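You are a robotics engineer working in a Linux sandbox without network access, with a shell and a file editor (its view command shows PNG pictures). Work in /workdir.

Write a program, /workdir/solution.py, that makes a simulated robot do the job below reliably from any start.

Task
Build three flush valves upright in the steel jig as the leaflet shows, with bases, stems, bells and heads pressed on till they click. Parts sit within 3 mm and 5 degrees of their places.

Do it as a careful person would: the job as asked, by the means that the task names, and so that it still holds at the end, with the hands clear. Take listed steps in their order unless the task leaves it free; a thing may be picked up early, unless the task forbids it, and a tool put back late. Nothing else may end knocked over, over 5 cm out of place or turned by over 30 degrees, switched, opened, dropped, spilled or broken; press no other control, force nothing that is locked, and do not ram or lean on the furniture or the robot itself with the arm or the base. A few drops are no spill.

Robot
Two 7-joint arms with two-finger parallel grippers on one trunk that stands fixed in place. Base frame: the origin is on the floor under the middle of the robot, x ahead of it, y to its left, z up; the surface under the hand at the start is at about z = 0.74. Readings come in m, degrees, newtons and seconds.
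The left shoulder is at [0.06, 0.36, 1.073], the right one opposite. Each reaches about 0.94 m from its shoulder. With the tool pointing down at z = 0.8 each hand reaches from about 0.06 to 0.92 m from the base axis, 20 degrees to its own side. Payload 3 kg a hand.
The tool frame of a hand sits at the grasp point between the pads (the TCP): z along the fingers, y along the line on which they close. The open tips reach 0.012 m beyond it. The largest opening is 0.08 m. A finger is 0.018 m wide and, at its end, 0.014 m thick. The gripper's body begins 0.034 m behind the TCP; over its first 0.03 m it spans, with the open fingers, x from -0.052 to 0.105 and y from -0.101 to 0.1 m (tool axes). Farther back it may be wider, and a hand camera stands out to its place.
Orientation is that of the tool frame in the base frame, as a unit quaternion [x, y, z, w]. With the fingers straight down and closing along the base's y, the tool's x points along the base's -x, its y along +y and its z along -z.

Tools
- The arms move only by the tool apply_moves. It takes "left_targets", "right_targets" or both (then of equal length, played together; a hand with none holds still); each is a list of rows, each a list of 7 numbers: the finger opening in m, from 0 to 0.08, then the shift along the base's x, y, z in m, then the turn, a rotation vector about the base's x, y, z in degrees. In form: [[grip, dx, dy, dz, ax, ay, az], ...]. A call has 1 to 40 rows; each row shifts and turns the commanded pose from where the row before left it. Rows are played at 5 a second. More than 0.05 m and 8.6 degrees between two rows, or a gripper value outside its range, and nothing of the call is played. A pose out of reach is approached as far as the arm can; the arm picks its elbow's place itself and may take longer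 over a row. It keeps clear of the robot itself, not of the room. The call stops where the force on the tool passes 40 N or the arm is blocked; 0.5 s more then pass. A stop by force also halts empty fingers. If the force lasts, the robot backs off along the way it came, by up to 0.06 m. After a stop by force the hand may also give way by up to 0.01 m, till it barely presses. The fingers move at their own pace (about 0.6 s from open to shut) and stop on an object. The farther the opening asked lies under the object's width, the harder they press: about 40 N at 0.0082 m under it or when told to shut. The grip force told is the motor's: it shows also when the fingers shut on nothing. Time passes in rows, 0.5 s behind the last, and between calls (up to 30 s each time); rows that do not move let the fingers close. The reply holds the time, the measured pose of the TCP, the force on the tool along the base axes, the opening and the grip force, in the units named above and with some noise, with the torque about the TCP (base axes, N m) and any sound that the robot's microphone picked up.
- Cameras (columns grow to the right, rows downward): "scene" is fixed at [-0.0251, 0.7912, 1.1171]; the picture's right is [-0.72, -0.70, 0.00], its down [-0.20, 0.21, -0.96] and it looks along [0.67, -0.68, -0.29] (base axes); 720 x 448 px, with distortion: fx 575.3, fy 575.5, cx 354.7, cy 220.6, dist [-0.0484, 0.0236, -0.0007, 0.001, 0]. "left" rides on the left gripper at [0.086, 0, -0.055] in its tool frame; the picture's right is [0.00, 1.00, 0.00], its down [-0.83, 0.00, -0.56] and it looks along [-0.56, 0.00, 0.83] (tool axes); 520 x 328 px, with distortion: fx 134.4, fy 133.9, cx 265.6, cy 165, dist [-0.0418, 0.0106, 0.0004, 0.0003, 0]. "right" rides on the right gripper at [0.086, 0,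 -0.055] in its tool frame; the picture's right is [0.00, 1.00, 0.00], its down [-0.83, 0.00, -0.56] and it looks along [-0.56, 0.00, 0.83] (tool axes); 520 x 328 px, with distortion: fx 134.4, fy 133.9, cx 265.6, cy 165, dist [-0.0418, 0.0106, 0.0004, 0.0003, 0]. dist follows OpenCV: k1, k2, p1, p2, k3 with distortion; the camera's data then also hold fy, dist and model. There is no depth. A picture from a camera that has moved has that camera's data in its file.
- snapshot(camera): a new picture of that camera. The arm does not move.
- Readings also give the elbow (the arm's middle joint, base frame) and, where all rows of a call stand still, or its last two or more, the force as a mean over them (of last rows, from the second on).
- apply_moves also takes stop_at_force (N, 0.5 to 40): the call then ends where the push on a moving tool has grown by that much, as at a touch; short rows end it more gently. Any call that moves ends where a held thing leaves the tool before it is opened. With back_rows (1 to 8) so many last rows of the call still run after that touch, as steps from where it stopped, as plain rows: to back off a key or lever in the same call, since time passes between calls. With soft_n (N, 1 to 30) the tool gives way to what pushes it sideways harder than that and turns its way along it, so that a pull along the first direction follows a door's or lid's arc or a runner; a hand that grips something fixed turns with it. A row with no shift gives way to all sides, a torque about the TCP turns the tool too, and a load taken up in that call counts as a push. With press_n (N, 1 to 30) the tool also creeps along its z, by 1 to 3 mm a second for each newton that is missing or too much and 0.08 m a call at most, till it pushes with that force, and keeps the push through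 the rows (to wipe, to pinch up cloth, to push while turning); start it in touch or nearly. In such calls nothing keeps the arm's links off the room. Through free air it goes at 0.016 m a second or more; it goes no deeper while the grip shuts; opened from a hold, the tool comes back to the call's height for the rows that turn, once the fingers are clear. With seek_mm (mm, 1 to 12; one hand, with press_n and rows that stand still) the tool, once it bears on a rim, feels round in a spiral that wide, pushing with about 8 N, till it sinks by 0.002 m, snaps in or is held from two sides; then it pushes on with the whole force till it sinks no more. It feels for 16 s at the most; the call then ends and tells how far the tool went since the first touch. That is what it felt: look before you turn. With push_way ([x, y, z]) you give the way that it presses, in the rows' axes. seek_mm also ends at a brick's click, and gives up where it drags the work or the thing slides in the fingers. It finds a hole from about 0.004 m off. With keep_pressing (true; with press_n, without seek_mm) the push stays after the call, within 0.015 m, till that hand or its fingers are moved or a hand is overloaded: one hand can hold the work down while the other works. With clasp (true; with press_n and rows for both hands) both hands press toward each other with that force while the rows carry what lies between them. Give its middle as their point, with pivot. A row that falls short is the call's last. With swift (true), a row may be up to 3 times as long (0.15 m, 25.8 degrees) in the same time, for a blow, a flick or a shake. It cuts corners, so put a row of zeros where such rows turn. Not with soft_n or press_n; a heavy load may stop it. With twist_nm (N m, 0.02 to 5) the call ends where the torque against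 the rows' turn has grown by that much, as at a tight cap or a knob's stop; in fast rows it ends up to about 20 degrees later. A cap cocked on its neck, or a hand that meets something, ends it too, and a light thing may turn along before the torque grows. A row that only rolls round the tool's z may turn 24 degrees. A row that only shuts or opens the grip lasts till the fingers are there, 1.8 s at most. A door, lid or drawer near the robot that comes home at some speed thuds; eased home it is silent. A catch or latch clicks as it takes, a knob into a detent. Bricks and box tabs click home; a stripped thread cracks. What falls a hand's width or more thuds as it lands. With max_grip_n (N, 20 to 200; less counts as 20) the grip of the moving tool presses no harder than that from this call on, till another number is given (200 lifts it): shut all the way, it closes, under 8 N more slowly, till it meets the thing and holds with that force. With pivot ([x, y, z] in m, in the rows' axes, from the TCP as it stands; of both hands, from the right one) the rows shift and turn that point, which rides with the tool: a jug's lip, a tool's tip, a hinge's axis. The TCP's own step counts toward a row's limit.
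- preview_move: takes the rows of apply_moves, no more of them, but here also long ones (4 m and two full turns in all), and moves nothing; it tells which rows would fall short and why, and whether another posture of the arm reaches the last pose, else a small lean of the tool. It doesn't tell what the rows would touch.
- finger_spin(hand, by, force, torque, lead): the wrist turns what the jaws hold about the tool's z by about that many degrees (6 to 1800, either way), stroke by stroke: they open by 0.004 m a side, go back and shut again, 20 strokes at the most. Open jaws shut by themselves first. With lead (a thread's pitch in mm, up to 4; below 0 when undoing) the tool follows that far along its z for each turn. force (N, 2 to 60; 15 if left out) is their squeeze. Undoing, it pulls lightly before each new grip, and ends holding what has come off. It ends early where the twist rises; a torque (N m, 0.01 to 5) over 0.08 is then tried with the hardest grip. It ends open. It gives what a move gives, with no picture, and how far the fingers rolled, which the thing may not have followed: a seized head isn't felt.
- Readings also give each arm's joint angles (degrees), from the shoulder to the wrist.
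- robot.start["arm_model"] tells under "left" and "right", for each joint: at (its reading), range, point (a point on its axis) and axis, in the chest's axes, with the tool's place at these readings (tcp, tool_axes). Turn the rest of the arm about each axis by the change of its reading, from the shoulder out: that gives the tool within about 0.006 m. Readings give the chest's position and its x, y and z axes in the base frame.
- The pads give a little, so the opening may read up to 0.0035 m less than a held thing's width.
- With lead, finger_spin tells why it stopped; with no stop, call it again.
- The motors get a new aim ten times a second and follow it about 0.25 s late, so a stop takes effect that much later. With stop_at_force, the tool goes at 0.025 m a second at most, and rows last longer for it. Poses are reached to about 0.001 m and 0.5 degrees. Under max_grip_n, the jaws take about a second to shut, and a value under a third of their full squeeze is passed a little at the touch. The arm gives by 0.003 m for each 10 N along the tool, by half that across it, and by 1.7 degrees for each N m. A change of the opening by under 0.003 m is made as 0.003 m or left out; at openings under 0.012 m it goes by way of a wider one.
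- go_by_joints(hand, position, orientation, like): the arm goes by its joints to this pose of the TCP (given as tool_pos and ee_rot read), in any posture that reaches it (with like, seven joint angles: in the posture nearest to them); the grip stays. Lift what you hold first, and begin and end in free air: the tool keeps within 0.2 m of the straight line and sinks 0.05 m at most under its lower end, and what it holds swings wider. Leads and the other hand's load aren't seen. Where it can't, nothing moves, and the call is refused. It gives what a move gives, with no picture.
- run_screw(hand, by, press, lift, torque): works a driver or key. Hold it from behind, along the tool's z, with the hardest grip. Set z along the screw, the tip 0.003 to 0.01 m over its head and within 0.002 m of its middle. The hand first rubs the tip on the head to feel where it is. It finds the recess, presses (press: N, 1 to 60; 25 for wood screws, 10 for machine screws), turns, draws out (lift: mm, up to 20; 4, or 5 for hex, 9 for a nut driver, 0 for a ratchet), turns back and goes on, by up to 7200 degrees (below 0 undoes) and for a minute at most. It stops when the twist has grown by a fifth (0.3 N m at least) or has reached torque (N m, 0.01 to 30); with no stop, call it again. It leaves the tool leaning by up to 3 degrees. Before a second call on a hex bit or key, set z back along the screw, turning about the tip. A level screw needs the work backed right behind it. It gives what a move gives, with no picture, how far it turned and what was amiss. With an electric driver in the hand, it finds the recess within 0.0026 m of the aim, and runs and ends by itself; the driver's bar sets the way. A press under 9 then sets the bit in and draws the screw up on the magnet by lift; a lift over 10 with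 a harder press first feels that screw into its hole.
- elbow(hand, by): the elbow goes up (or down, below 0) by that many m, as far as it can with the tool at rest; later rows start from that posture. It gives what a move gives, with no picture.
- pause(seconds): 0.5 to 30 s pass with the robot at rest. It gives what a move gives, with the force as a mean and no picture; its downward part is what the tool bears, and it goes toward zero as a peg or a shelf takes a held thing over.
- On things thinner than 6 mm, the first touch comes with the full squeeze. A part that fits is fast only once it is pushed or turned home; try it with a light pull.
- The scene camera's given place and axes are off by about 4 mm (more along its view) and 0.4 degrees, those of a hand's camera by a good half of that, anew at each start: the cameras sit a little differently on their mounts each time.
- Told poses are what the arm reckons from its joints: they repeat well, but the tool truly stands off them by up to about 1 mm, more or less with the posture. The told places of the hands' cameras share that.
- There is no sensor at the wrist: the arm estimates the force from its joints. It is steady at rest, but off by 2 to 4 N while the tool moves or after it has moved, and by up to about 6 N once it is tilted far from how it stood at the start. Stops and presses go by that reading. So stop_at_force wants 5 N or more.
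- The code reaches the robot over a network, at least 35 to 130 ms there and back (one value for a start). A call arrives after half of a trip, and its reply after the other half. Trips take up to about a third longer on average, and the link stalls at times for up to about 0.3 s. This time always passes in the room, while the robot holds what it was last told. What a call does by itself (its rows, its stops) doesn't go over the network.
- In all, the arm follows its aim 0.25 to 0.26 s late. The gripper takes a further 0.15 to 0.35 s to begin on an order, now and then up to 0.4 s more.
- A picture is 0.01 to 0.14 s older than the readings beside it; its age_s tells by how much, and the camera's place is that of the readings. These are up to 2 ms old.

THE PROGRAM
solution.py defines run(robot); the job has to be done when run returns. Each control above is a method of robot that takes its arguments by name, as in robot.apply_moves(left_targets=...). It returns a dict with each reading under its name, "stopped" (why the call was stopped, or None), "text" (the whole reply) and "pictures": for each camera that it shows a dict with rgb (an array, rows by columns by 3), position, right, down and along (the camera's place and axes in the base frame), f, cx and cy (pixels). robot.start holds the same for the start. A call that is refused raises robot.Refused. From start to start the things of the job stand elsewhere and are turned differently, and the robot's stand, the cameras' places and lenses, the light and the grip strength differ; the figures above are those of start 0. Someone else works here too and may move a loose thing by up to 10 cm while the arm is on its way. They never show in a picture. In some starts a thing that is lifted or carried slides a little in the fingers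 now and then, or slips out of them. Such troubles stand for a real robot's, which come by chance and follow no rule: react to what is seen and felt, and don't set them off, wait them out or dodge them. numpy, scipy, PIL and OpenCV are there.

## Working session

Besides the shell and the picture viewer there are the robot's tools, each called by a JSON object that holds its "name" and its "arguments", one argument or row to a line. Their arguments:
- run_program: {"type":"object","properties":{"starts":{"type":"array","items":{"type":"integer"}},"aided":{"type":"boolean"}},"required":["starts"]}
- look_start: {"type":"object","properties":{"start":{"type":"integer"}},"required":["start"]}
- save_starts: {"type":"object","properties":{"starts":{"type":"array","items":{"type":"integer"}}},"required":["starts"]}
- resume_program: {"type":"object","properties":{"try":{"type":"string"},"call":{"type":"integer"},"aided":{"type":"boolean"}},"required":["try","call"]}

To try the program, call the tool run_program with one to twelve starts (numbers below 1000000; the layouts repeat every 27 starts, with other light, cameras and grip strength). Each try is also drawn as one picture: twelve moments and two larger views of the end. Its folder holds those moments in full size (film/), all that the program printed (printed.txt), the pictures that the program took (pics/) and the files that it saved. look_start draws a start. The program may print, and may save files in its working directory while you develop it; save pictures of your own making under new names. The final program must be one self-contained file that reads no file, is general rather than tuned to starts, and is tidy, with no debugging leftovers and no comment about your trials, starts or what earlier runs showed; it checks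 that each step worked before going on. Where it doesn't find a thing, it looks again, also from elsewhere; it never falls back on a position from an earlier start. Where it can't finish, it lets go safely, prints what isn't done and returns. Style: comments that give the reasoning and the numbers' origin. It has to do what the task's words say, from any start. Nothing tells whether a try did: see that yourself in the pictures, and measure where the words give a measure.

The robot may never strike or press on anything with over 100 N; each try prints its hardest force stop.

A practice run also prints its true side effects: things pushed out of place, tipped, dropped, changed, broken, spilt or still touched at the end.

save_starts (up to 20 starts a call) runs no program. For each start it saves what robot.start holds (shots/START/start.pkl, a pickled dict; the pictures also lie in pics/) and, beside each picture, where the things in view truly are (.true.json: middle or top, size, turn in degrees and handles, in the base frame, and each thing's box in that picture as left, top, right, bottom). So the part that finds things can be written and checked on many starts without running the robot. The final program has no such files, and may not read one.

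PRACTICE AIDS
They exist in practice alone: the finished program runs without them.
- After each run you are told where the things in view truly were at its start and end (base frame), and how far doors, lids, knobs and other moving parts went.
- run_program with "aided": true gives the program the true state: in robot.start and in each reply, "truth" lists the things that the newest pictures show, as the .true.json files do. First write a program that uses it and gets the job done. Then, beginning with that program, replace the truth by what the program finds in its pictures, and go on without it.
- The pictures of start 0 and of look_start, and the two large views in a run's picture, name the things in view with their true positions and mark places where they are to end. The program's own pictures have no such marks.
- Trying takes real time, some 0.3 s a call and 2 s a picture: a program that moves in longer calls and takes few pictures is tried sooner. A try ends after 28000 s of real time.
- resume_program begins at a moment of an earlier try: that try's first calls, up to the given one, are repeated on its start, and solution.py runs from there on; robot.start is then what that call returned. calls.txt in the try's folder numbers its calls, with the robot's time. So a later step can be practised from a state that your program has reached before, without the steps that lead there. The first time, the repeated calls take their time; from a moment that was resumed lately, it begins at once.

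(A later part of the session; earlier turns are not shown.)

```bash
cd /workdir; cat src/p_job.py
```

```text
# ---------------------------------------------------------------- the job

FIRM = 4                                        # N; a grip reads up to 2 N on nothing, and over 6 N on a rigid part
RETRIES = np.array([0 * X, 0 * X, X, -X, Y, -Y]) * 2.5 * MM     # sideways offsets for a part that won't go in


class Job:
    """Takes the parts to their seats, checks each step, and recovers from what goes wrong."""

    def __init__(self, robot):
        self.bench = Bench(robot)
        self.world, self.arm = self.bench.world, self.bench.arms[0]
        self.heading = None                     # the hold that the hand is on its way to
        self.remarks = []

    # ------------------------------------------------------------ taking

    def approach(self, hold):
        """Bring the open hand to where its straight way to a hold begins."""
        self.arm, self.heading = hold.arm, hold
        self.bench.use(hold.arm)
        hold.arm.fingers(hold.opening)
        hold.arm.travel(self.world, hold.empty.q, hold.empty.poses[-1])

    def home_in(self, part, hold):
        """Come near a part, looking at it on the way. Returns the tool pose that suits where it really lies."""
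        arm, kind, known = self.arm, part.shape, self.world.without(part).things
        planned, views, stops, motion = Thing(kind, part.pose), [], hold.empty.poses[::-1], np.eye(4)
        for T in stops + [shifted(hold.pose, 0.04 * unit(pos(stops[-1]) - pos(hold.pose)))]:
            if views and arm.feel(motion @ T, 14, 0.012):
                raise Trouble(f"the hand met something on the way to the {kind.name}")
            views.append(arm.look())
            seen = level(refind(planned, views, known, at_rest(planned)))
            latest, count = support(seen, visible_edges(seen, views[-1:], known))
            note("seen", self, seen, views, planned.pose, latest, count)
            if seen.seen > 25:
                part.pose = pose(pos(seen.pose), frame(axis(seen.pose), axis(planned.pose, 0))) if kind.round else seen.pose
            motion = part.pose @ inv(planned.pose)
            astray = norm(pos(motion @ hold.pose) - pos(hold.pose)) > 0.007 or norm(rotvec(rot(motion))) > np.radians(12)
            if count > 25 and (latest < 0.25 or seen.support < (0.45 if astray else 0.3) or not colour_suits(seen, views[-1:])):
                self.refute(part, "is not where it was")
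            if astray:
                self.heading = None
                raise Hindrance(f"the {kind.name} lies otherwise than planned for")
        return motion @ hold.pose

    def close_on(self, part, hold, T):
        """Feel the way to the tool pose T and grip. Tells whether the part is between the fingers."""
        arm = self.arm
        if part.shape is BASE and angle(axis(T), -axis(part.pose)) < 5:
            # The ring is only 8 mm high. The tips feel for the flange below it, and stay just clear: they lengthen as they shut.
            arm.feel(shifted(T, -0.003 * axis(T)), 7)
            arm.fingers(hold.width + 0.005)
            arm.feel(shifted(T, 0.005 * axis(T)), 6, 0.002)
            T = shifted(T, np.clip(dot(pos(arm.pose) - pos(T), axis(T)) - 1.2 * MM, -1.5 * MM, 3 * MM) * axis(T))
        touched = arm.feel(T, 7)
        if norm(pos(arm.pose) - pos(T)) > 0.004:
            touched = arm.feel(T, 10)
        if norm(pos(arm.pose) - pos(T)) > 0.004:
            raise Trouble(f"the fingers met something on the way to the {part.shape.name}")
        if not touched:
            arm.settle(T)
        for _ in range(3):
            arm.fingers(hold.width - SEATS[part.shape].squeeze)
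            arm.rows(np.zeros((2, 6)))
            note("grip", arm, part, T)
            excess = arm.gap - hold.width + MM                  # the pads give by about 1 mm
            if -0.004 < excess < 0.003 and arm.squeeze > FIRM:
                return True
            if part.shape is WASHER and excess < 0:             # off its peg it gives under 0.25 N a mm, so only a picture can tell
                arm.fingers(arm.grip - 0.003)
                return True
            arm.fingers(hold.opening)
            if excess < 0:
                break
            arm.rows([np.r_[1.5 * MM * (axis(part.pose) if part.shape is BASE else Z), 0, 0, 0]])      # a tip has caught a flange or a holder
        return False

    def refute(self, part, reason):
        self.bench.doubt(part)
        raise Trouble(f"the {part.shape.name} {reason}")

    def wedged(self, part):
        """Whether the gripped part goes through the tray's wall and bears the tray with it. A part weighs under 1 N.

        The trial lift ends with a step down, as the grip did, since the force reading depends on the last move."""
        arm, spine = self.arm, carry(part.pose, np.linspace(0 * Z, part.shape.high[2] * Z, 120))
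        if not any(thing.shape is TRAY and thing.distance(spine).min() < MM for thing in self.world.things):
            return False
        rest, T = arm.force[2], arm.pose
        for height in (0.02, 0.015):
            arm.line(shifted(T, height * Z), 0.005)
        weight = rest - arm.force[2]
        arm.line(T, 0.005)
        note("weight", weight)
        return weight > 2

    def take(self, part, hold):
        """Grip a part and lift it into free air."""
        self.approach(hold)
        if not self.close_on(part, hold, self.home_in(part, hold)):
            self.refute(part, "did not come between the fingers")
        arm, shift, self.heading = self.arm, pos(self.arm.pose) - pos(hold.pose), None
        if self.wedged(part):
            self.bench.loose.remove(part)       # from now on just a thing to keep clear of
            self.remarks.append(f"A {part.shape.name} is wedged in the tray's wall, and was left there.")
            self.let_go(hold.opening)
            raise Hindrance(f"the {part.shape.name} does not come free")
        self.bench.remove(part)
        arm.held = SimpleNamespace(shape=part.shape, pose=inv(arm.pose) @ part.pose, width=arm.gap, opening=hold.opening,
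                                   firm=arm.squeeze > FIRM)
        turned = rot(arm.pose)
        for T in hold.lifting.poses:
            arm.line(pose(pos(T) + shift, turned), 0.012)

    def measure(self):
        """See how the part sits in the fingers, also with the other arm if that is watching. Returns the pictures."""
        arm = self.arm
        views = [arm.look()] + [other.look() for other in self.bench.arms if other is not arm and not other.parked]
        known, doubt = self.world.things + [arm.hand], in_hand(arm.part, arm.pose)
        part = refind(arm.part, views, known, doubt)
        for wider in (3, 8) * arm.held.firm:    # it may have swung far round
            if part.support < 0.3 and (other := refind(arm.part, views, known, doubt / wider ** 2)).support > part.support + 0.15:
                part = other
        note("held", arm, part, views)
        if not arm.held.firm and (part.support < 0.2 or not colour_suits(part, views[:1])):
            arm.held = None
            raise Trouble(f"the {part.shape.name} is not in the fingers")
        arm.held.pose = inv(arm.pose) @ part.pose
        return views

    # ------------------------------------------------------------ putting

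    def bring(self, place, watched=False):
        """Carry the part to above its place; if it has slid in the fingers, by a way that suits that."""
        arm, goal, arrived = self.arm, place.part.pose, False
        for _ in range(6):
            self.measure()
            if apart(arm.held.shape, arm.held.pose, place.grip) > 0.008:
                self.bench.use(arm)
                place, arrived = self.bench.planner().place_held(arm, [goal]), False
                if place is None:
                    break
            if arrived:
                arm.line(shifted(self.aim(goal), self.height_over(goal) * Z), 0.01)
                return
            self.heading, arrived = place, True
            arm.travel(self.world, place.lowering.q, place.lowering.poses[-1])
            if watched:
                self.bench.post(arm, goal)
        raise Hindrance(f"the {arm.held.shape.name} has slid too far in the fingers")

    def aim(self, goal):
        """The tool pose that brings the held part to the goal; a round part keeps its spin."""
        held = self.arm.held
        if held.shape.round:
            goal = pose(pos(goal), frame(axis(goal), axis(self.arm.part.pose, 0)))
        return goal @ inv(held.pose)

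    def height_over(self, goal):
        return pos(self.arm.part.pose)[2] - pos(goal)[2]

    def sight(self, socket):
        """The held part's seat as the pictures show it beside the part, so that the arm's and the cameras' errors cancel."""
        views = self.measure()
        arm, part = self.arm, self.arm.part
        seat, under = self.bench.seat(part.shape, socket), self.bench.under(part.shape, socket)
        seen, lean = Thing(under.shape, under.pose), 0.5 if under.shape is STEM else 0.01       # a stem stands loose in its base
        for view in views[1:]:
            view.mount = view.mount.loosened()
        fit([part, seen], views, self.world.without(under).things + [part, seen, arm.hand], (4, 3, 2, 2),
            [in_hand(part, arm.pose), doubt_of((1.2, 1.2, 0.1), (lean, lean, 0.01))], [view.mount for view in views[1:]])
        mouth = pos(seat) + SEATS[part.shape].entry * Z
        shift = carry(seen.pose @ inv(under.pose), mouth[None])[0] - mouth
        note("sight", arm, seen, part, views, shift)
        arm.held.pose = inv(arm.pose) @ part.pose
        return shifted(seat, shift * (seen.support > 0.25))

    def descend(self, goal, enough):
        """Down by feel till the part is within `enough` of the goal's height, or blocked. Tells which."""
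        arm = self.arm
        for _ in range(6):
            before = self.height_over(goal)
            arm.feel(shifted(arm.pose, -(before + 0.006) * Z), 8, 0.005 if before > 0.04 else 0.002)
            note("touch", arm, goal)
            if self.height_over(goal) < enough:
                return True
            if self.height_over(goal) > before - MM:
                break
        return False

    def press(self, seat, clicks):
        """Push harder and harder till it clicks. The fits take up to 25 N, the reading is off by up to 6 N,
        and the arm gives by up to 0.8 mm a newton."""
        arm, rest = self.arm, self.arm.force[2]
        for newtons in (27, 33, 36):
            if arm.clicks > clicks:
                break
            arm.line(shifted(arm.pose, -(self.height_over(seat) + 0.028) * Z), 0.0012,
                     stop_at_force=float(np.clip(newtons - arm.force[2], 10, 39)), may_stop=True)
            note("press", arm, seat)
            for _ in range(4):
                if (push := arm.force[2] - rest) > 4:
                    arm.rows([[0, 0, push * 0.4 * MM, 0, 0, 0]])
        if arm.clicks > clicks and self.height_over(seat) > 0.004:      # the robot has backed off, and lifted the valve
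            self.descend(seat, 0.004)

    def insert(self, socket):
        """Lower the held part into its seat, and press it till it clicks if it is one that does."""
        arm, kind = self.arm, self.arm.held.shape
        spec, seat, clicks = SEATS[kind], self.bench.seat(kind, socket), arm.clicks
        height = spec.entry + 0.005
        arm.line(shifted(self.aim(seat), height * Z), 0.01)
        for attempt, offset in enumerate(RETRIES):
            if attempt == 1 and kind is not STEM:
                self.bench.post(arm, seat)
            seat = self.sight(socket)
            above = shifted(self.aim(seat), offset + height * Z)
            if angle(axis(above), axis(arm.pose)) > 0.4 or angle(axis(above, 0), axis(arm.pose, 0)) > 0.4 or norm(pos(above) - pos(arm.pose)) > 0.002:
                arm.feel(above, 15)
            arm.settle(above, pos(arm.held.pose))
            note("above", arm, seat)
            if self.descend(seat, spec.drop + spec.fit + 0.002):
                if not spec.fit:
                    return
                self.press(seat, clicks)
            if arm.clicks > clicks:
                return
            height = self.height_over(seat) + 0.008
            arm.line(shifted(arm.pose, 0.008 * Z), 0.003)
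        if kind is HEAD and arm.gap > 0.05:     # it was taken lying on its side, and its ends have been mistaken
            arm.held.pose = arm.held.pose @ TURNED_OVER
        raise Trouble(f"the {kind.name} does not go home")

    def withdraw(self, *things, over=TABLE):
        """Back the hand out into free air, past these things too."""
        arm = self.arm
        load = moved(arm.held.pose, arm.held.shape.skin) if arm.held else None
        leads = [[0.02 * Z], [0.03 * unit(Z - axis(arm.pose))]] if arm.held else empty_leads(arm.pose)
        way = way_out(arm, self.world.including(*things), arm.pose, arm.q, arm.gap, leads, load, True, over)
        if way is None:
            arm.feel(shifted(arm.pose, 0.06 * unit(Z - axis(arm.pose) * (not arm.held))), 15)
        for T in way.poses if way else ():
            arm.line(T, 0.012)

    def let_go(self, opening):
        """Open the fingers and back out."""
        parts, self.arm.held, self.heading = [self.arm.part] if self.arm.held else [], None, None
        self.arm.fingers(opening)
        with contextlib.suppress(Hindrance):
            self.bench.use(self.arm)
        self.withdraw(*parts)

    def set_down(self, place):
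        """Put the held part on the bench, and see where it comes to rest."""
        arm, goal = self.arm, place.part.pose
        self.bring(place)
        arm.line(shifted(self.aim(goal), 0.012 * Z), 0.01)
        self.descend(goal, 0.004)
        part = Thing(arm.held.shape, shifted(arm.part.pose, (TABLE - carry(arm.part.pose, arm.held.shape.dots)[:, 2].min()) * Z))
        held, release = arm.held, arm.pose
        self.let_go(held.opening)
        for _ in range(5):
            views = [arm.look()]
            seen = level(refind(level(part), views, self.world.things, at_rest(part)))
            note("placed", arm, seen, views, part.pose)
            if self.clings(held, views, seen.support):          # hung just over the bench, it is drawn off by its own weight
                arm.feel(shifted(release, 0.004 * Z))
                arm.call(arm.robot.pause, seconds=30)
                self.withdraw(part)
            elif seen.support > 0.35 and colour_suits(seen, views):
                return self.bench.add(seen)
            else:
                break
        raise Trouble(f"the {part.shape.name} is not where it was put")

    def clings(self, held, views, rival):
        """Whether a part that was let go shows on one of the open fingers, and more clearly than where it was put."""
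        arm = self.arm
        parts = [Thing(held.shape, shifted(arm.pose @ held.pose, side * (arm.gap - held.width) / 2 * axis(arm.pose, 1))) for side in (-1, 1)]
        return any(refind(part, views, self.world.things, in_hand(part, arm.pose)).support > max(0.4, rival + 0.15) for part in parts)

    def fix(self, place, socket):
        """Seat the held part and let go. A click shows that it is home; a ring is looked at."""
        kind, opening = self.arm.held.shape, self.arm.held.opening
        self.bring(place, kind is STEM)         # a stem's pin has the least play, and is far from the fingers
        clicks = self.arm.clicks
        try:
            self.insert(socket)
        except Trouble:
            if not SEATS[kind].fit or self.arm.clicks == clicks:        # what has clicked must never be lifted again
                raise
        if SEATS[kind].fit:
            self.bench.install(kind, socket)
        self.let_go(opening)
        if not SEATS[kind].fit:
            self.bench.inspect(kind, socket)
        if (kind, socket) not in self.bench.built:
            raise (Trouble if kind in self.bench.lacking() else Hindrance)(f"the {kind.name} has missed its seat")

    def turn_head(self, head, degrees):
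        """Turn a head that is already on, by its sleeve."""
        world = self.bench.planner().world.without(head)
        options = sorted((hold for arm in self.bench.arms for hold in holds(arm, world, HEAD, head.pose)), key=lambda hold: hold.cost)
        hold = next((hold for hold in options if hold.empty), None)
        if hold:
            self.approach(hold)
            for T in hold.empty.poses[-2::-1]:
                hold.arm.line(T, 0.012)
            if self.close_on(head, hold, hold.pose):
                hold.arm.line(about(pos(head.pose), pose(0 * Z, turn(Z, degrees))) @ hold.arm.pose)
            self.let_go(hold.opening)

    def true_up(self, socket):
        """Look at a finished valve. Its head shows whether it stands right; a loop that points astray is turned."""
        head, seat = self.bench.built[HEAD, socket], self.bench.seat(HEAD, socket)
        for last in (False, False, True):
            views = self.bench.look_around(pos(seat) + 0.02 * axis(seat, 0), -0.03, 1.1)
            seen = refind(Thing(HEAD, seat), views, self.world.without(head).things, doubt_of((2, 2, 1), (1, 1, 10), lever=pos(seat) - head.middle))
            astray = np.degrees(rotvec(rot(seen.pose) @ rot(seat).T)[2])
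            note("head", seen, views, seat)
            if seen.support < 0.3 or abs(astray) < 2.5 or last:
                break
            head.pose = seen.pose
            self.turn_head(head, -astray)
        if seen.support < 0.3 or abs(astray) > 5 or norm(pos(seen.pose) - pos(seat)) > 0.004:
            self.remarks.append(f"Valve {SOCKETS.index(socket) + 1} from the left does not look right.")

    # ------------------------------------------------------------ the order of work

    def advance(self, kind, socket):
        """Make one move towards seating a part of this kind. False if there is none to make."""
        bench, seat = self.bench, self.bench.seat(kind, socket)
        for part in bench.in_the_way(kind, socket)[:1]:
            if part.shape is kind and not SEATS[kind].fit and norm(pos(part.pose) - pos(seat)) < 0.015:     # a ring may have fallen home by itself
                bench.remove(part)
                bench.inspect(kind, socket)
        if (kind, socket) in bench.built or kind in bench.lacking().keys() - bench.lost:
            return True
        parts = bench.in_the_way(kind, socket)[:1] or [part for part in bench.loose if part.shape is kind]
        if parts and parts[0].shape is not kind:
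            move, arrives = bench.planner().aside(parts[0]), False
        else:
            move, arrives = bench.planner().towards(parts, shifted(seat, SEATS[kind].drop * Z))
        note("plan", move, arrives)
        if move:
            self.take(move.part, move.pick)
            if arrives:
                self.fix(move.place, socket)
            else:
                self.set_down(move.place)
        return bool(move)

    def recover(self, look):
        """Free the hand, and look at the place again if something may have moved."""
        arm, point = self.arm, pos(self.arm.pose)
        if self.heading:
            self.world.shunned.append(self.heading.pose)
        self.heading = None
        with contextlib.suppress(Hindrance):
            self.bench.use(arm)
        if arm.held:
            self.withdraw()
            self.bench.use(arm)
            self.measure()
            planner = self.bench.planner()
            place = planner.place_held(arm, free_places(arm.held.shape, planner.world, planner.spots, arm))
            if place is None:
                raise Trouble(f"there is no place to put the {arm.held.shape.name} down")
            self.set_down(place)
        elif arm.grip < arm.gap + 0.004:
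            arm.fingers(arm.gap + 0.012)
        self.withdraw(over=0.98 if look else TABLE)
        if look:
            self.bench.search(point)

    def attempt(self, step):
        """Do a step, and clear up after it if it fails. Returns what the step does, or None."""
        try:
            return step()
        except Trouble as trouble:
            print(f"Not this time: {trouble}.")
            note("trouble", self, trouble)
            look = not isinstance(trouble, Hindrance)
        for _ in range(3):
            try:
                return self.recover(look)
            except Trouble as trouble:
                print(f"While clearing up: {trouble}.")
                note("trouble", self, trouble)
                look = True
        raise Trouble("the hand can't be freed")

    def build(self):
        """The leaflet's steps in their order: three washers, three bases, three seals, three stems, three bells, three heads."""
        bench = self.bench
        for kind in KINDS:
            effort = dict.fromkeys(bench.open_sockets(kind), 0)         # moves spent on each socket; one is the rule
            while sockets := [socket for socket in bench.open_sockets(kind) if effort[socket] < 12]:
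                if bench.lacking().keys() - bench.lost:
                    self.attempt(functools.partial(bench.search, pos(bench.jig.pose)))
                socket = min(sockets, key=lambda socket: effort[socket] // 6)
                stuck = self.attempt(functools.partial(self.advance, kind, socket)) is False
                effort[socket] += 6 if stuck else 1
                if stuck:
                    self.world.shunned.clear()
                    bench.lost.discard(kind)
                    for part in [part for part in bench.loose if part.shape is kind]:       # it may lie otherwise, or not be there at all
                        if part in bench.loose:
                            bench.doubt(part)
                            self.attempt(functools.partial(bench.search, part.middle))
        for socket in SOCKETS:
            if (HEAD, socket) in bench.built:
                self.attempt(functools.partial(self.true_up, socket))

    def finish(self):
        """Leave the hands empty and clear, and say what is not done."""
        with contextlib.suppress(Trouble):
            if self.arm.held:
                self.arm.feel(shifted(self.arm.pose, (TABLE - pos(self.arm.pose)[2]) * Z), 6)
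                self.let_go(self.arm.held.opening)
        for arm in self.bench.arms:
            with contextlib.suppress(Trouble):
                self.bench.use(arm)
        for number, socket in enumerate(SOCKETS, 1):
            if undone := [kind.name for kind in KINDS if (kind, socket) not in self.bench.built]:
                self.remarks.append(f"Valve {number} from the left lacks its {', '.join(undone)}.")
        print("\n".join(self.remarks) or "All three valves are built.")


def run(robot):
    job = Job(robot)
    try:
        job.bench.survey()
        note("survey", job.bench)
        job.build()
    except Trouble as trouble:
        print(f"Giving up: {trouble}.")
    job.finish()
```

```bash
cd /workdir; cat src/a_base.py src/b_shape.py src/c_parts.py
```

```text
import contextlib
import copy
import functools
import itertools
import re
from collections import namedtuple
from types import SimpleNamespace

import cv2
import numpy as np
from scipy import ndimage
from scipy.linalg import block_diag
from scipy.sparse.csgraph import dijkstra
from scipy.spatial import cKDTree
from scipy.spatial.distance import cdist
from scipy.spatial.transform import Rotation

X, Y, Z = np.eye(3)
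MM = 0.001
TABLE = 0.74                                    # bench top, from the task
DOWN = np.diag([-1.0, 1.0, -1.0])               # tool axes with the fingers straight down
OPEN = 0.08                                     # largest finger opening


# ---------------------------------------------------------------- geometry

def norm(v):
    return np.linalg.norm(v, axis=-1)


def unit(v):
    return v / np.maximum(norm(v), 1e-12)[..., None]


def dot(a, b):
    return np.einsum("...i,...i->...", a, b)


def turn(axis, degrees):
    """Rotation matrix (or matrices) about a unit axis."""
    return Rotation.from_rotvec(np.asarray(axis) * np.asarray(degrees, float)[..., None], degrees=True).as_matrix()


def rotvec(R):
    return Rotation.from_matrix(R).as_rotvec()


def angle(a, b):
    return np.degrees(np.arccos(np.clip(dot(a, b), -1, 1)))


def frame(z, x=(0.8, 0.36, 0.48)):
    """Axes with the given z and with x as near to the given x as can be."""
    z = unit(np.asarray(z, float))
    y = unit(np.cross(z, x))
    return np.stack([np.cross(y, z), y, z], -1)


def pose(p, R=np.eye(3)):
    """Homogeneous pose (or poses)."""
    p, R = np.asarray(p, float), np.asarray(R, float)
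    T = np.zeros(np.broadcast_shapes(p.shape[:-1], R.shape[:-2]) + (4, 4))
    T[..., :3, :3], T[..., :3, 3], T[..., 3, 3] = R, p, 1
    return T


def pos(T):
    return T[..., :3, 3]


def rot(T):
    return T[..., :3, :3]


def axis(T, i=2):
    return T[..., :3, i]


def inv(T):
    R = np.swapaxes(rot(T), -1, -2)
    return pose(-np.einsum("...ij,...j->...i", R, pos(T)), R)


def carry(T, points):
    """Points (n, 3) moved by a pose, or by each of many poses."""
    return points @ np.swapaxes(rot(T), -1, -2) + pos(T)[..., None, :]


def shifted(T, d):
    return pose(pos(T) + d, rot(T))


def twist(d):
    """The pose (or poses) of a small shift and rotation vector."""
    return pose(d[..., :3], Rotation.from_rotvec(d[..., 3:]).as_matrix())


def about(point, motion):
    """The motion, made about a point instead of the origin."""
    return pose(point) @ motion @ pose(-point)
# ---------------------------------------------------------------- shapes

class Turned:
    """A piece turned about an upright axis. Its profile lists radius, height, ... in mm, counter-clockwise."""

    CELL, RIM = 0.5 * MM, 0.05

    def __init__(self, profile, at=(0, 0)):
        self.corners = np.reshape(profile, (-1, 2)) * MM
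        self.at = np.array([*at, 0]) * MM
        (_, foot), (radius, top) = self.corners.min(0), self.corners.max(0)
        self.low, self.high = self.at + [-radius, -radius, foot], self.at + [radius, radius, top]
        self.origin = np.array([0, foot - self.RIM])
        self.size = np.array([radius + self.RIM, top - foot + 2 * self.RIM])
        wall = np.zeros(np.round(self.size / self.CELL).astype(int)[::-1] + 1, np.uint8)
        cv2.fillPoly(wall, [np.round((self.corners - self.origin) / self.CELL).astype(np.int32)], 1)
        filled = np.maximum.accumulate(wall[:, ::-1], 1)[:, ::-1]
        self.tables = [((ndimage.distance_transform_edt(1 - m) - ndimage.distance_transform_edt(m) + m) * self.CELL)
                       .astype(np.float32) for m in (wall, filled)]

    def distance(self, p, solid):
        r, h = np.hypot(p[..., 0] - self.at[0], p[..., 1] - self.at[1]), p[..., 2] - self.origin[1]
        r0, h0 = np.minimum(r, self.size[0]), np.clip(h, 0, self.size[1])
        return self.tables[solid][(h0 / self.CELL + 0.5).astype(int), (r0 / self.CELL + 0.5).astype(int)] + np.hypot(r - r0, h - h0)

    def sides(self):
        """Start, run and outward normal of each side of the profile."""
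        run = np.roll(self.corners, -1, 0) - self.corners
        return self.corners, run, unit(run[:, ::-1] * [1, -1])

    def edges(self, step):
        """Points on the rings, each with its tangent and the two faces that meet there (normal times width)."""
        corners, run, normals = self.sides()
        normals = normals * norm(run)[:, None]
        for (r, h), n1, n2 in zip(corners, np.roll(normals, 1, 0), normals):
            if r > 0:
                for a in np.linspace(0, 2 * np.pi, max(8, int(2 * np.pi * r / step)), endpoint=False):
                    e = np.array([np.cos(a), np.sin(a), 0])
                    yield self.at + r * e + h * Z, np.cross(Z, e), n1[0] * e + n1[1] * Z, n2[0] * e + n2[1] * Z

    def flanks(self, step):
        """Circles whose outline lies wherever the line of sight grazes them: middle, axis, radius, normal of the profile."""
        for start, run, n in zip(*self.sides()):
            count = int(norm(run) / step + 0.6) * (n[0] > 0.2)
            for r, h in start + np.outer(np.arange(count) + 0.5, run) / max(count, 1):
                yield (*(self.at + h * Z), *Z, r, *n)


class Rod:
    """A round bar between two points, in mm."""

    def __init__(self, start, end, radius):
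        self.start, self.run, self.radius = np.multiply(start, MM), np.subtract(end, start) * MM, radius * MM
        self.low, self.high = np.minimum(start, end) * MM - self.radius, np.maximum(start, end) * MM + self.radius

    def distance(self, p, solid):
        along = np.clip((p - self.start) @ self.run / dot(self.run, self.run), 0, 1)
        return norm(p - self.start - along[..., None] * self.run) - self.radius

    def edges(self, step):
        return ()

    def flanks(self, step):
        for along in np.linspace(0, 1, int(norm(self.run) / step) + 3)[1:-1]:
            yield (*(self.start + along * self.run), *unit(self.run), self.radius, 1, 0)


class Block:
    """A box given by two corners in mm, leaning about its y axis if asked."""

    def __init__(self, low, high, lean=0, at=(0, 0, 0)):
        self.half = np.subtract(high, low) * MM / 2
        self.pose = pose(np.array(at) * MM, turn(Y, lean)) @ pose(np.add(high, low) * MM / 2)
        self.corners = carry(self.pose, self.half * list(itertools.product((-1, 1), repeat=3)))
        self.low, self.high = self.corners.min(0), self.corners.max(0)

    def distance(self, p, solid):
        d = np.abs((p - pos(self.pose)) @ rot(self.pose)) - self.half
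        return norm(np.maximum(d, 0)) + np.minimum(d.max(-1), 0)

    def edges(self, step):
        for i, s1, s2 in itertools.product(range(3), (-1, 1), (-1, 1)):
            t, n1, n2 = np.roll(rot(self.pose).T, -i, 0) * [[1], [s1], [s2]]
            a, b, c = np.roll(self.half, -i)
            count = int(2 * a / step + 0.3)
            for k in range(count):
                yield pos(self.pose) + t * a * ((2 * k + 1) / count - 1) + n1 * b + n2 * c, t, n1 * 2 * c, n2 * 2 * b

    def flanks(self, step):
        return ()


class Shape:
    """A rigid form made of pieces. `step` is the spacing of the points at which its edges are looked for."""

    def __init__(self, name, pieces, step):
        self.name, self.pieces = name, pieces
        self.low, self.high = np.min([p.low for p in pieces], 0), np.max([p.high for p in pieces], 0)
        self.middle, self.radius = (self.low + self.high) / 2, norm(self.high - self.low) / 2
        self.round = all(isinstance(p, Turned) and not p.at.any() for p in pieces)
        self.edges = np.array([e for p in pieces for e in p.edges(step * MM)])
        self.edges = self.edges[self.distance(self.edges[:, 0]) > -MM]
        self.flanks = np.reshape([(*f, side) for p in pieces for f in p.flanks(step * MM) for side in (-1, 1)], (-1, 10))
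        self.dots = self.outline(Y[None], 1)[0][0]          # points all over its surface

    def distance(self, p, solid=False):
        return np.min([piece.distance(p, solid) for piece in self.pieces], 0)

    def outline(self, eyes, focal, thin=1):
        """The edges seen from each eye: points, tangents, outward normals, and which of them show.

        A crease counts only where both its faces are over 2.5 pixels wide; else it blurs into the next edge."""
        point, tangent, n1, n2 = np.swapaxes(self.edges[::thin], 0, 1)
        sight = eyes[:, None] - point
        wide1, wide2 = (dot(sight, n) / dot(sight, sight) * np.reshape(focal, (-1, 1)) for n in (n1, n2))
        n1, n2 = unit(n1), unit(n2)
        faces = (wide1 * wide2 < 0) | ((np.minimum(wide1, wide2) > 2.5) & (dot(n1, n2) < 0.75))

        middle, up, r, nr, nh, side = np.split(self.flanks[::thin], [3, 6, 7, 8, 9], 1)
        height = dot(eyes[:, None] - middle, up)[..., None]
        out = eyes[:, None] - middle - height * up
        graze = (r - nh * height / nr) / np.maximum(norm(out), 1e-6)[..., None]
        e = graze * unit(out) + side * np.sqrt(np.maximum(1 - graze ** 2, 0)) * np.cross(up, unit(out))
        flank = middle + r * e, nr * up - nh * e, nr * e + nh * up
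        joined = [np.concatenate([np.broadcast_to(a, sight.shape), b], 1) for a, b in zip((point, tangent, unit(n1 + n2)), flank)]
        return *joined, np.concatenate([faces, np.abs(graze[..., 0]) < 1], 1)


class Thing:
    """A shape at a pose."""

    def __init__(self, shape, T):
        self.shape, self.pose, self.support = shape, T, 0.0

    @property
    def middle(self):
        return carry(self.pose, self.shape.middle[None])[0]

    def local(self, points):
        return (points - pos(self.pose)) @ rot(self.pose)

    def distance(self, points, reach=0.05, solid=True):
        """Distance from the thing, its hollows counted as solid; beyond `reach` just that from its bounding box."""
        p = self.local(points)
        outside = np.maximum(np.abs(p - self.shape.middle) - (self.shape.high - self.shape.middle), 0)
        d = np.sqrt(dot(outside, outside))
        near = d < reach
        d[near] = self.shape.distance(p[near], solid)
        return d

    def hides(self, points, eye):
        """Whether the thing stands between each point and the eye, found by marching along the lines of sight."""
        p = self.local(points)
        way = self.local(eye) - p
        with np.errstate(divide="ignore", invalid="ignore"):
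            a, b = (self.shape.low - p) / way, (self.shape.high - p) / way
        t, end = np.maximum(np.minimum(a, b).max(-1), 0), np.minimum(np.maximum(a, b).min(-1), 1)
        hidden, length, live = np.zeros(len(p), bool), norm(way), np.arange(len(p))
        for stride in 1.5 * MM * 1.12 ** np.arange(30):
            live = live[(t[live] < end[live]) & ~hidden[live]]
            if not len(live):
                break
            d = self.shape.distance(p[live] + t[live, None] * way[live])
            hidden[live] = d <= 0
            t[live] += np.maximum(d, stride) / length[live]
        return hidden
def tube(inner, outer, foot, top, at=(0, 0)):
    return Turned([inner, foot, outer, foot, outer, top, inner, top], at)


class Kind(Shape):
    """A kind of part. `core` lists balls (x, y, z, radius in mm) inside its outline, `rests` the ways it can lie
    (tilt and spin in degrees, and mm between its lowest point and the bench), `lays` the ways to let it go over the bench."""

    def __init__(self, name, pieces, step, core, rests, lays=((0, 0), (0, 0, 12))):
        super().__init__(name, pieces, step)
        self.core = np.array(core) * MM
        spine = np.linspace([0, 0, 0], [0, 0, self.high[2]], int(self.high[2] / 0.012) + 2)
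        self.skin = np.vstack([np.column_stack([spine, -self.distance(spine, True)]), np.pad(self.dots[::3], ((0, 0), (0, 1)))])
        self.rests, self.lays = [self.lying(*rest) for rest in rests], [self.lying(*lay) for lay in lays]

    def lying(self, tilt, spin, lift=0):
        R = turn(Y, tilt) @ turn(Z, spin)
        height = TABLE + lift * MM - (self.dots @ R.T)[:, 2].min()
        return pose([*-(R @ self.core[0, :3])[:2], height], R)


def ring(radius, height, size):
    return [(*turn(Z, a)[:2, 0] * radius, height, size) for a in range(0, 360, 60)]


# The parts and the furniture, in mm, as measured in close pictures. A part's frame lies in its foot, z up.
WASHER = Kind("washer", [tube(24, 32.2, 0.3, 5.7)], 6, ring(28, 3, 4), [(0, 0, 3), (0, 0, 16)])
SEAL = Kind("seal", [Turned([6.3, 0.4, 28.2, 0.4, 28.8, 3.5, 6, 3.5])], 6, ring(14, 2, 12), [(0, 0, 3), (0, 0, 18)])
BASE = Kind("base", [Turned([19.5, 0, 23.2, 0, 23.2, 51.2, 39, 51.2, 39, 54, 19.5, 54]),
                     Turned([30.9, 71.5, 39.1, 71.5, 39.1, 75.2, 34.2, 75.2, 34.2, 83.1, 30.9, 83.1])], 7,
            [(0, 0, 34, 23), (0, 0, 12, 13), (0, 0, 56, 22)] + ring(28, 60, 9)[::2], [(0, 0, 4), (180, 0, 3), (90, 0, 3), (73, 0, 3)], [(0, 0), (73, 0), (110, 0)])
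STEM = Kind("stem", [Turned([0, 0, 4.8, 0, 4.8, 4.8, 9.9, 4.8, 9.9, 26.3, 29.5, 26.3, 29.5, 28, 26.6, 29.6, 26.6, 87, 11.8, 87,
                             11.8, 238, 9.5, 238, 9.5, 100, 0, 100])], 6,
            [(0, 0, 57, 27), (0, 0, 150, 12), (0, 0, 226, 12), (0, 0, 188, 12), (0, 0, 112, 12), (0, 0, 12, 10)],
            [(tilt, 0, 4) for tilt in range(0, 90, 4)] + [(tilt, 0, lift) for tilt in range(88, 113, 4) for lift in (1, 10)], [(95.7, 0)])
BELL = Kind("bell", [Turned([37.3, 0, 38.7, 0, 38.7, 12.6, 34.4, 14.3, 33.4, 92, 33, 102, 30.2, 109, 23, 115.1, 15, 118.6,
                             12.5, 118.6, 12.5, 114, 24, 109, 30, 98, 32, 10])], 6,
            [(0, 0, 58, 33), (0, 0, 30, 32), (0, 0, 88, 30)], [(0, 0, 4), (10, 0, 4), (180, 0, 3), (93, 0, 3), (83, 0, 3), (103, 0, 3)], [(0, 0), (93.8, 0)])
HEAD = Kind("head", [Turned([12.3, 1.5, 15.2, 1.5, 15.2, 28.5, 10.3, 28.5, 10.3, 27.3, 12.3, 27.3]), Rod((16, 0, 4.3), (46.1, 0, 4.3), 2.35),
                     Rod((46.1, 0, 4.3), (46.1, 0, 26.2), 2.35), Rod((46.1, 0, 26.2), (16, 0, 26.2), 2.35)], 4,
            [(0, 0, 14, 14), (45, 0, 15, 3), (30, 0, 25, 3), (30, 0, 5, 3)],
            [(4, 0, 4), (18, 0, 3), (-12, 0, 4), (90, 74, 3), (90, -74, 3)], [(0, 0), (90, 74), (90, -74)])
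TURNED_OVER = pose([0, 0, 0.03], turn(X, 180))                  # a head looks the same either way up
KINDS = (WASHER, BASE, SEAL, STEM, BELL, HEAD)

SOCKETS, ROWS = (110, 0, -110), (97, 0, -97)
JIG = Shape("jig", [Block((-54.3, -159.4, 0), (54.3, 159.4, 12))]
            + [Turned([25, 12, 36.7, 12, 36.7, 60.2, 34.4, 60.2, 34.4, 57.8, 25, 57.8], (0, y)) for y in SOCKETS], 9)
LEFT_MAT = Shape("left mat", [Block((-164.7, -140, 0), (155.3, 140, 6))] + [piece for y in ROWS for piece in (
    Turned([0, 6, 28, 6, 28, 16, 22.3, 16, 22.3, 19, 0, 19], (-102, y)), tube(7, 24, 6, 18, (0, y)), tube(24, 30.1, 6, 25, (105.5, y)))], 12)
RIGHT_MAT = Shape("right mat", [Block((-167, -140, 0), (153, 140, 6))] + [piece for y in ROWS for piece in (
    Turned([0, 6, 10.5, 6, 10.5, 14, 0, 14], (-113, y + 9)), tube(11.2, 19.4, 6, 33.3, (109, y)))], 10)
LEAFLET = Shape("leaflet", [Block((0, -210, 0), (2, 210, 302), 29.5, (0, 0, 4)), Block((0, -210, 0), (193, 210, 3))], 15)
TRAY = Shape("tray", [Block((-170, -138, 0), (170, -134, 60)), Block((-170, 134, 0), (170, 138, 60)),
                      Block((-170, -134, 0), (-166, 134, 60)), Block((166, -134, 0), (170, 134, 60))], 15)
CLOTH = Shape("cloth", [Turned([0, 0, 115, 0, 115, 95, 75, 170, 0, 170], (-15, -15))], 50)     # heaped in the tray
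BODY = Shape("robot", [Turned([0, 0, 150, 0, 150, 800, 0, 800])]
             + [Turned([0, 0, 80, 0, 80, 400, 0, 400], (60, y)) for y in (-360, 360)], 50)    # trunk and shoulders, from the bench up
```

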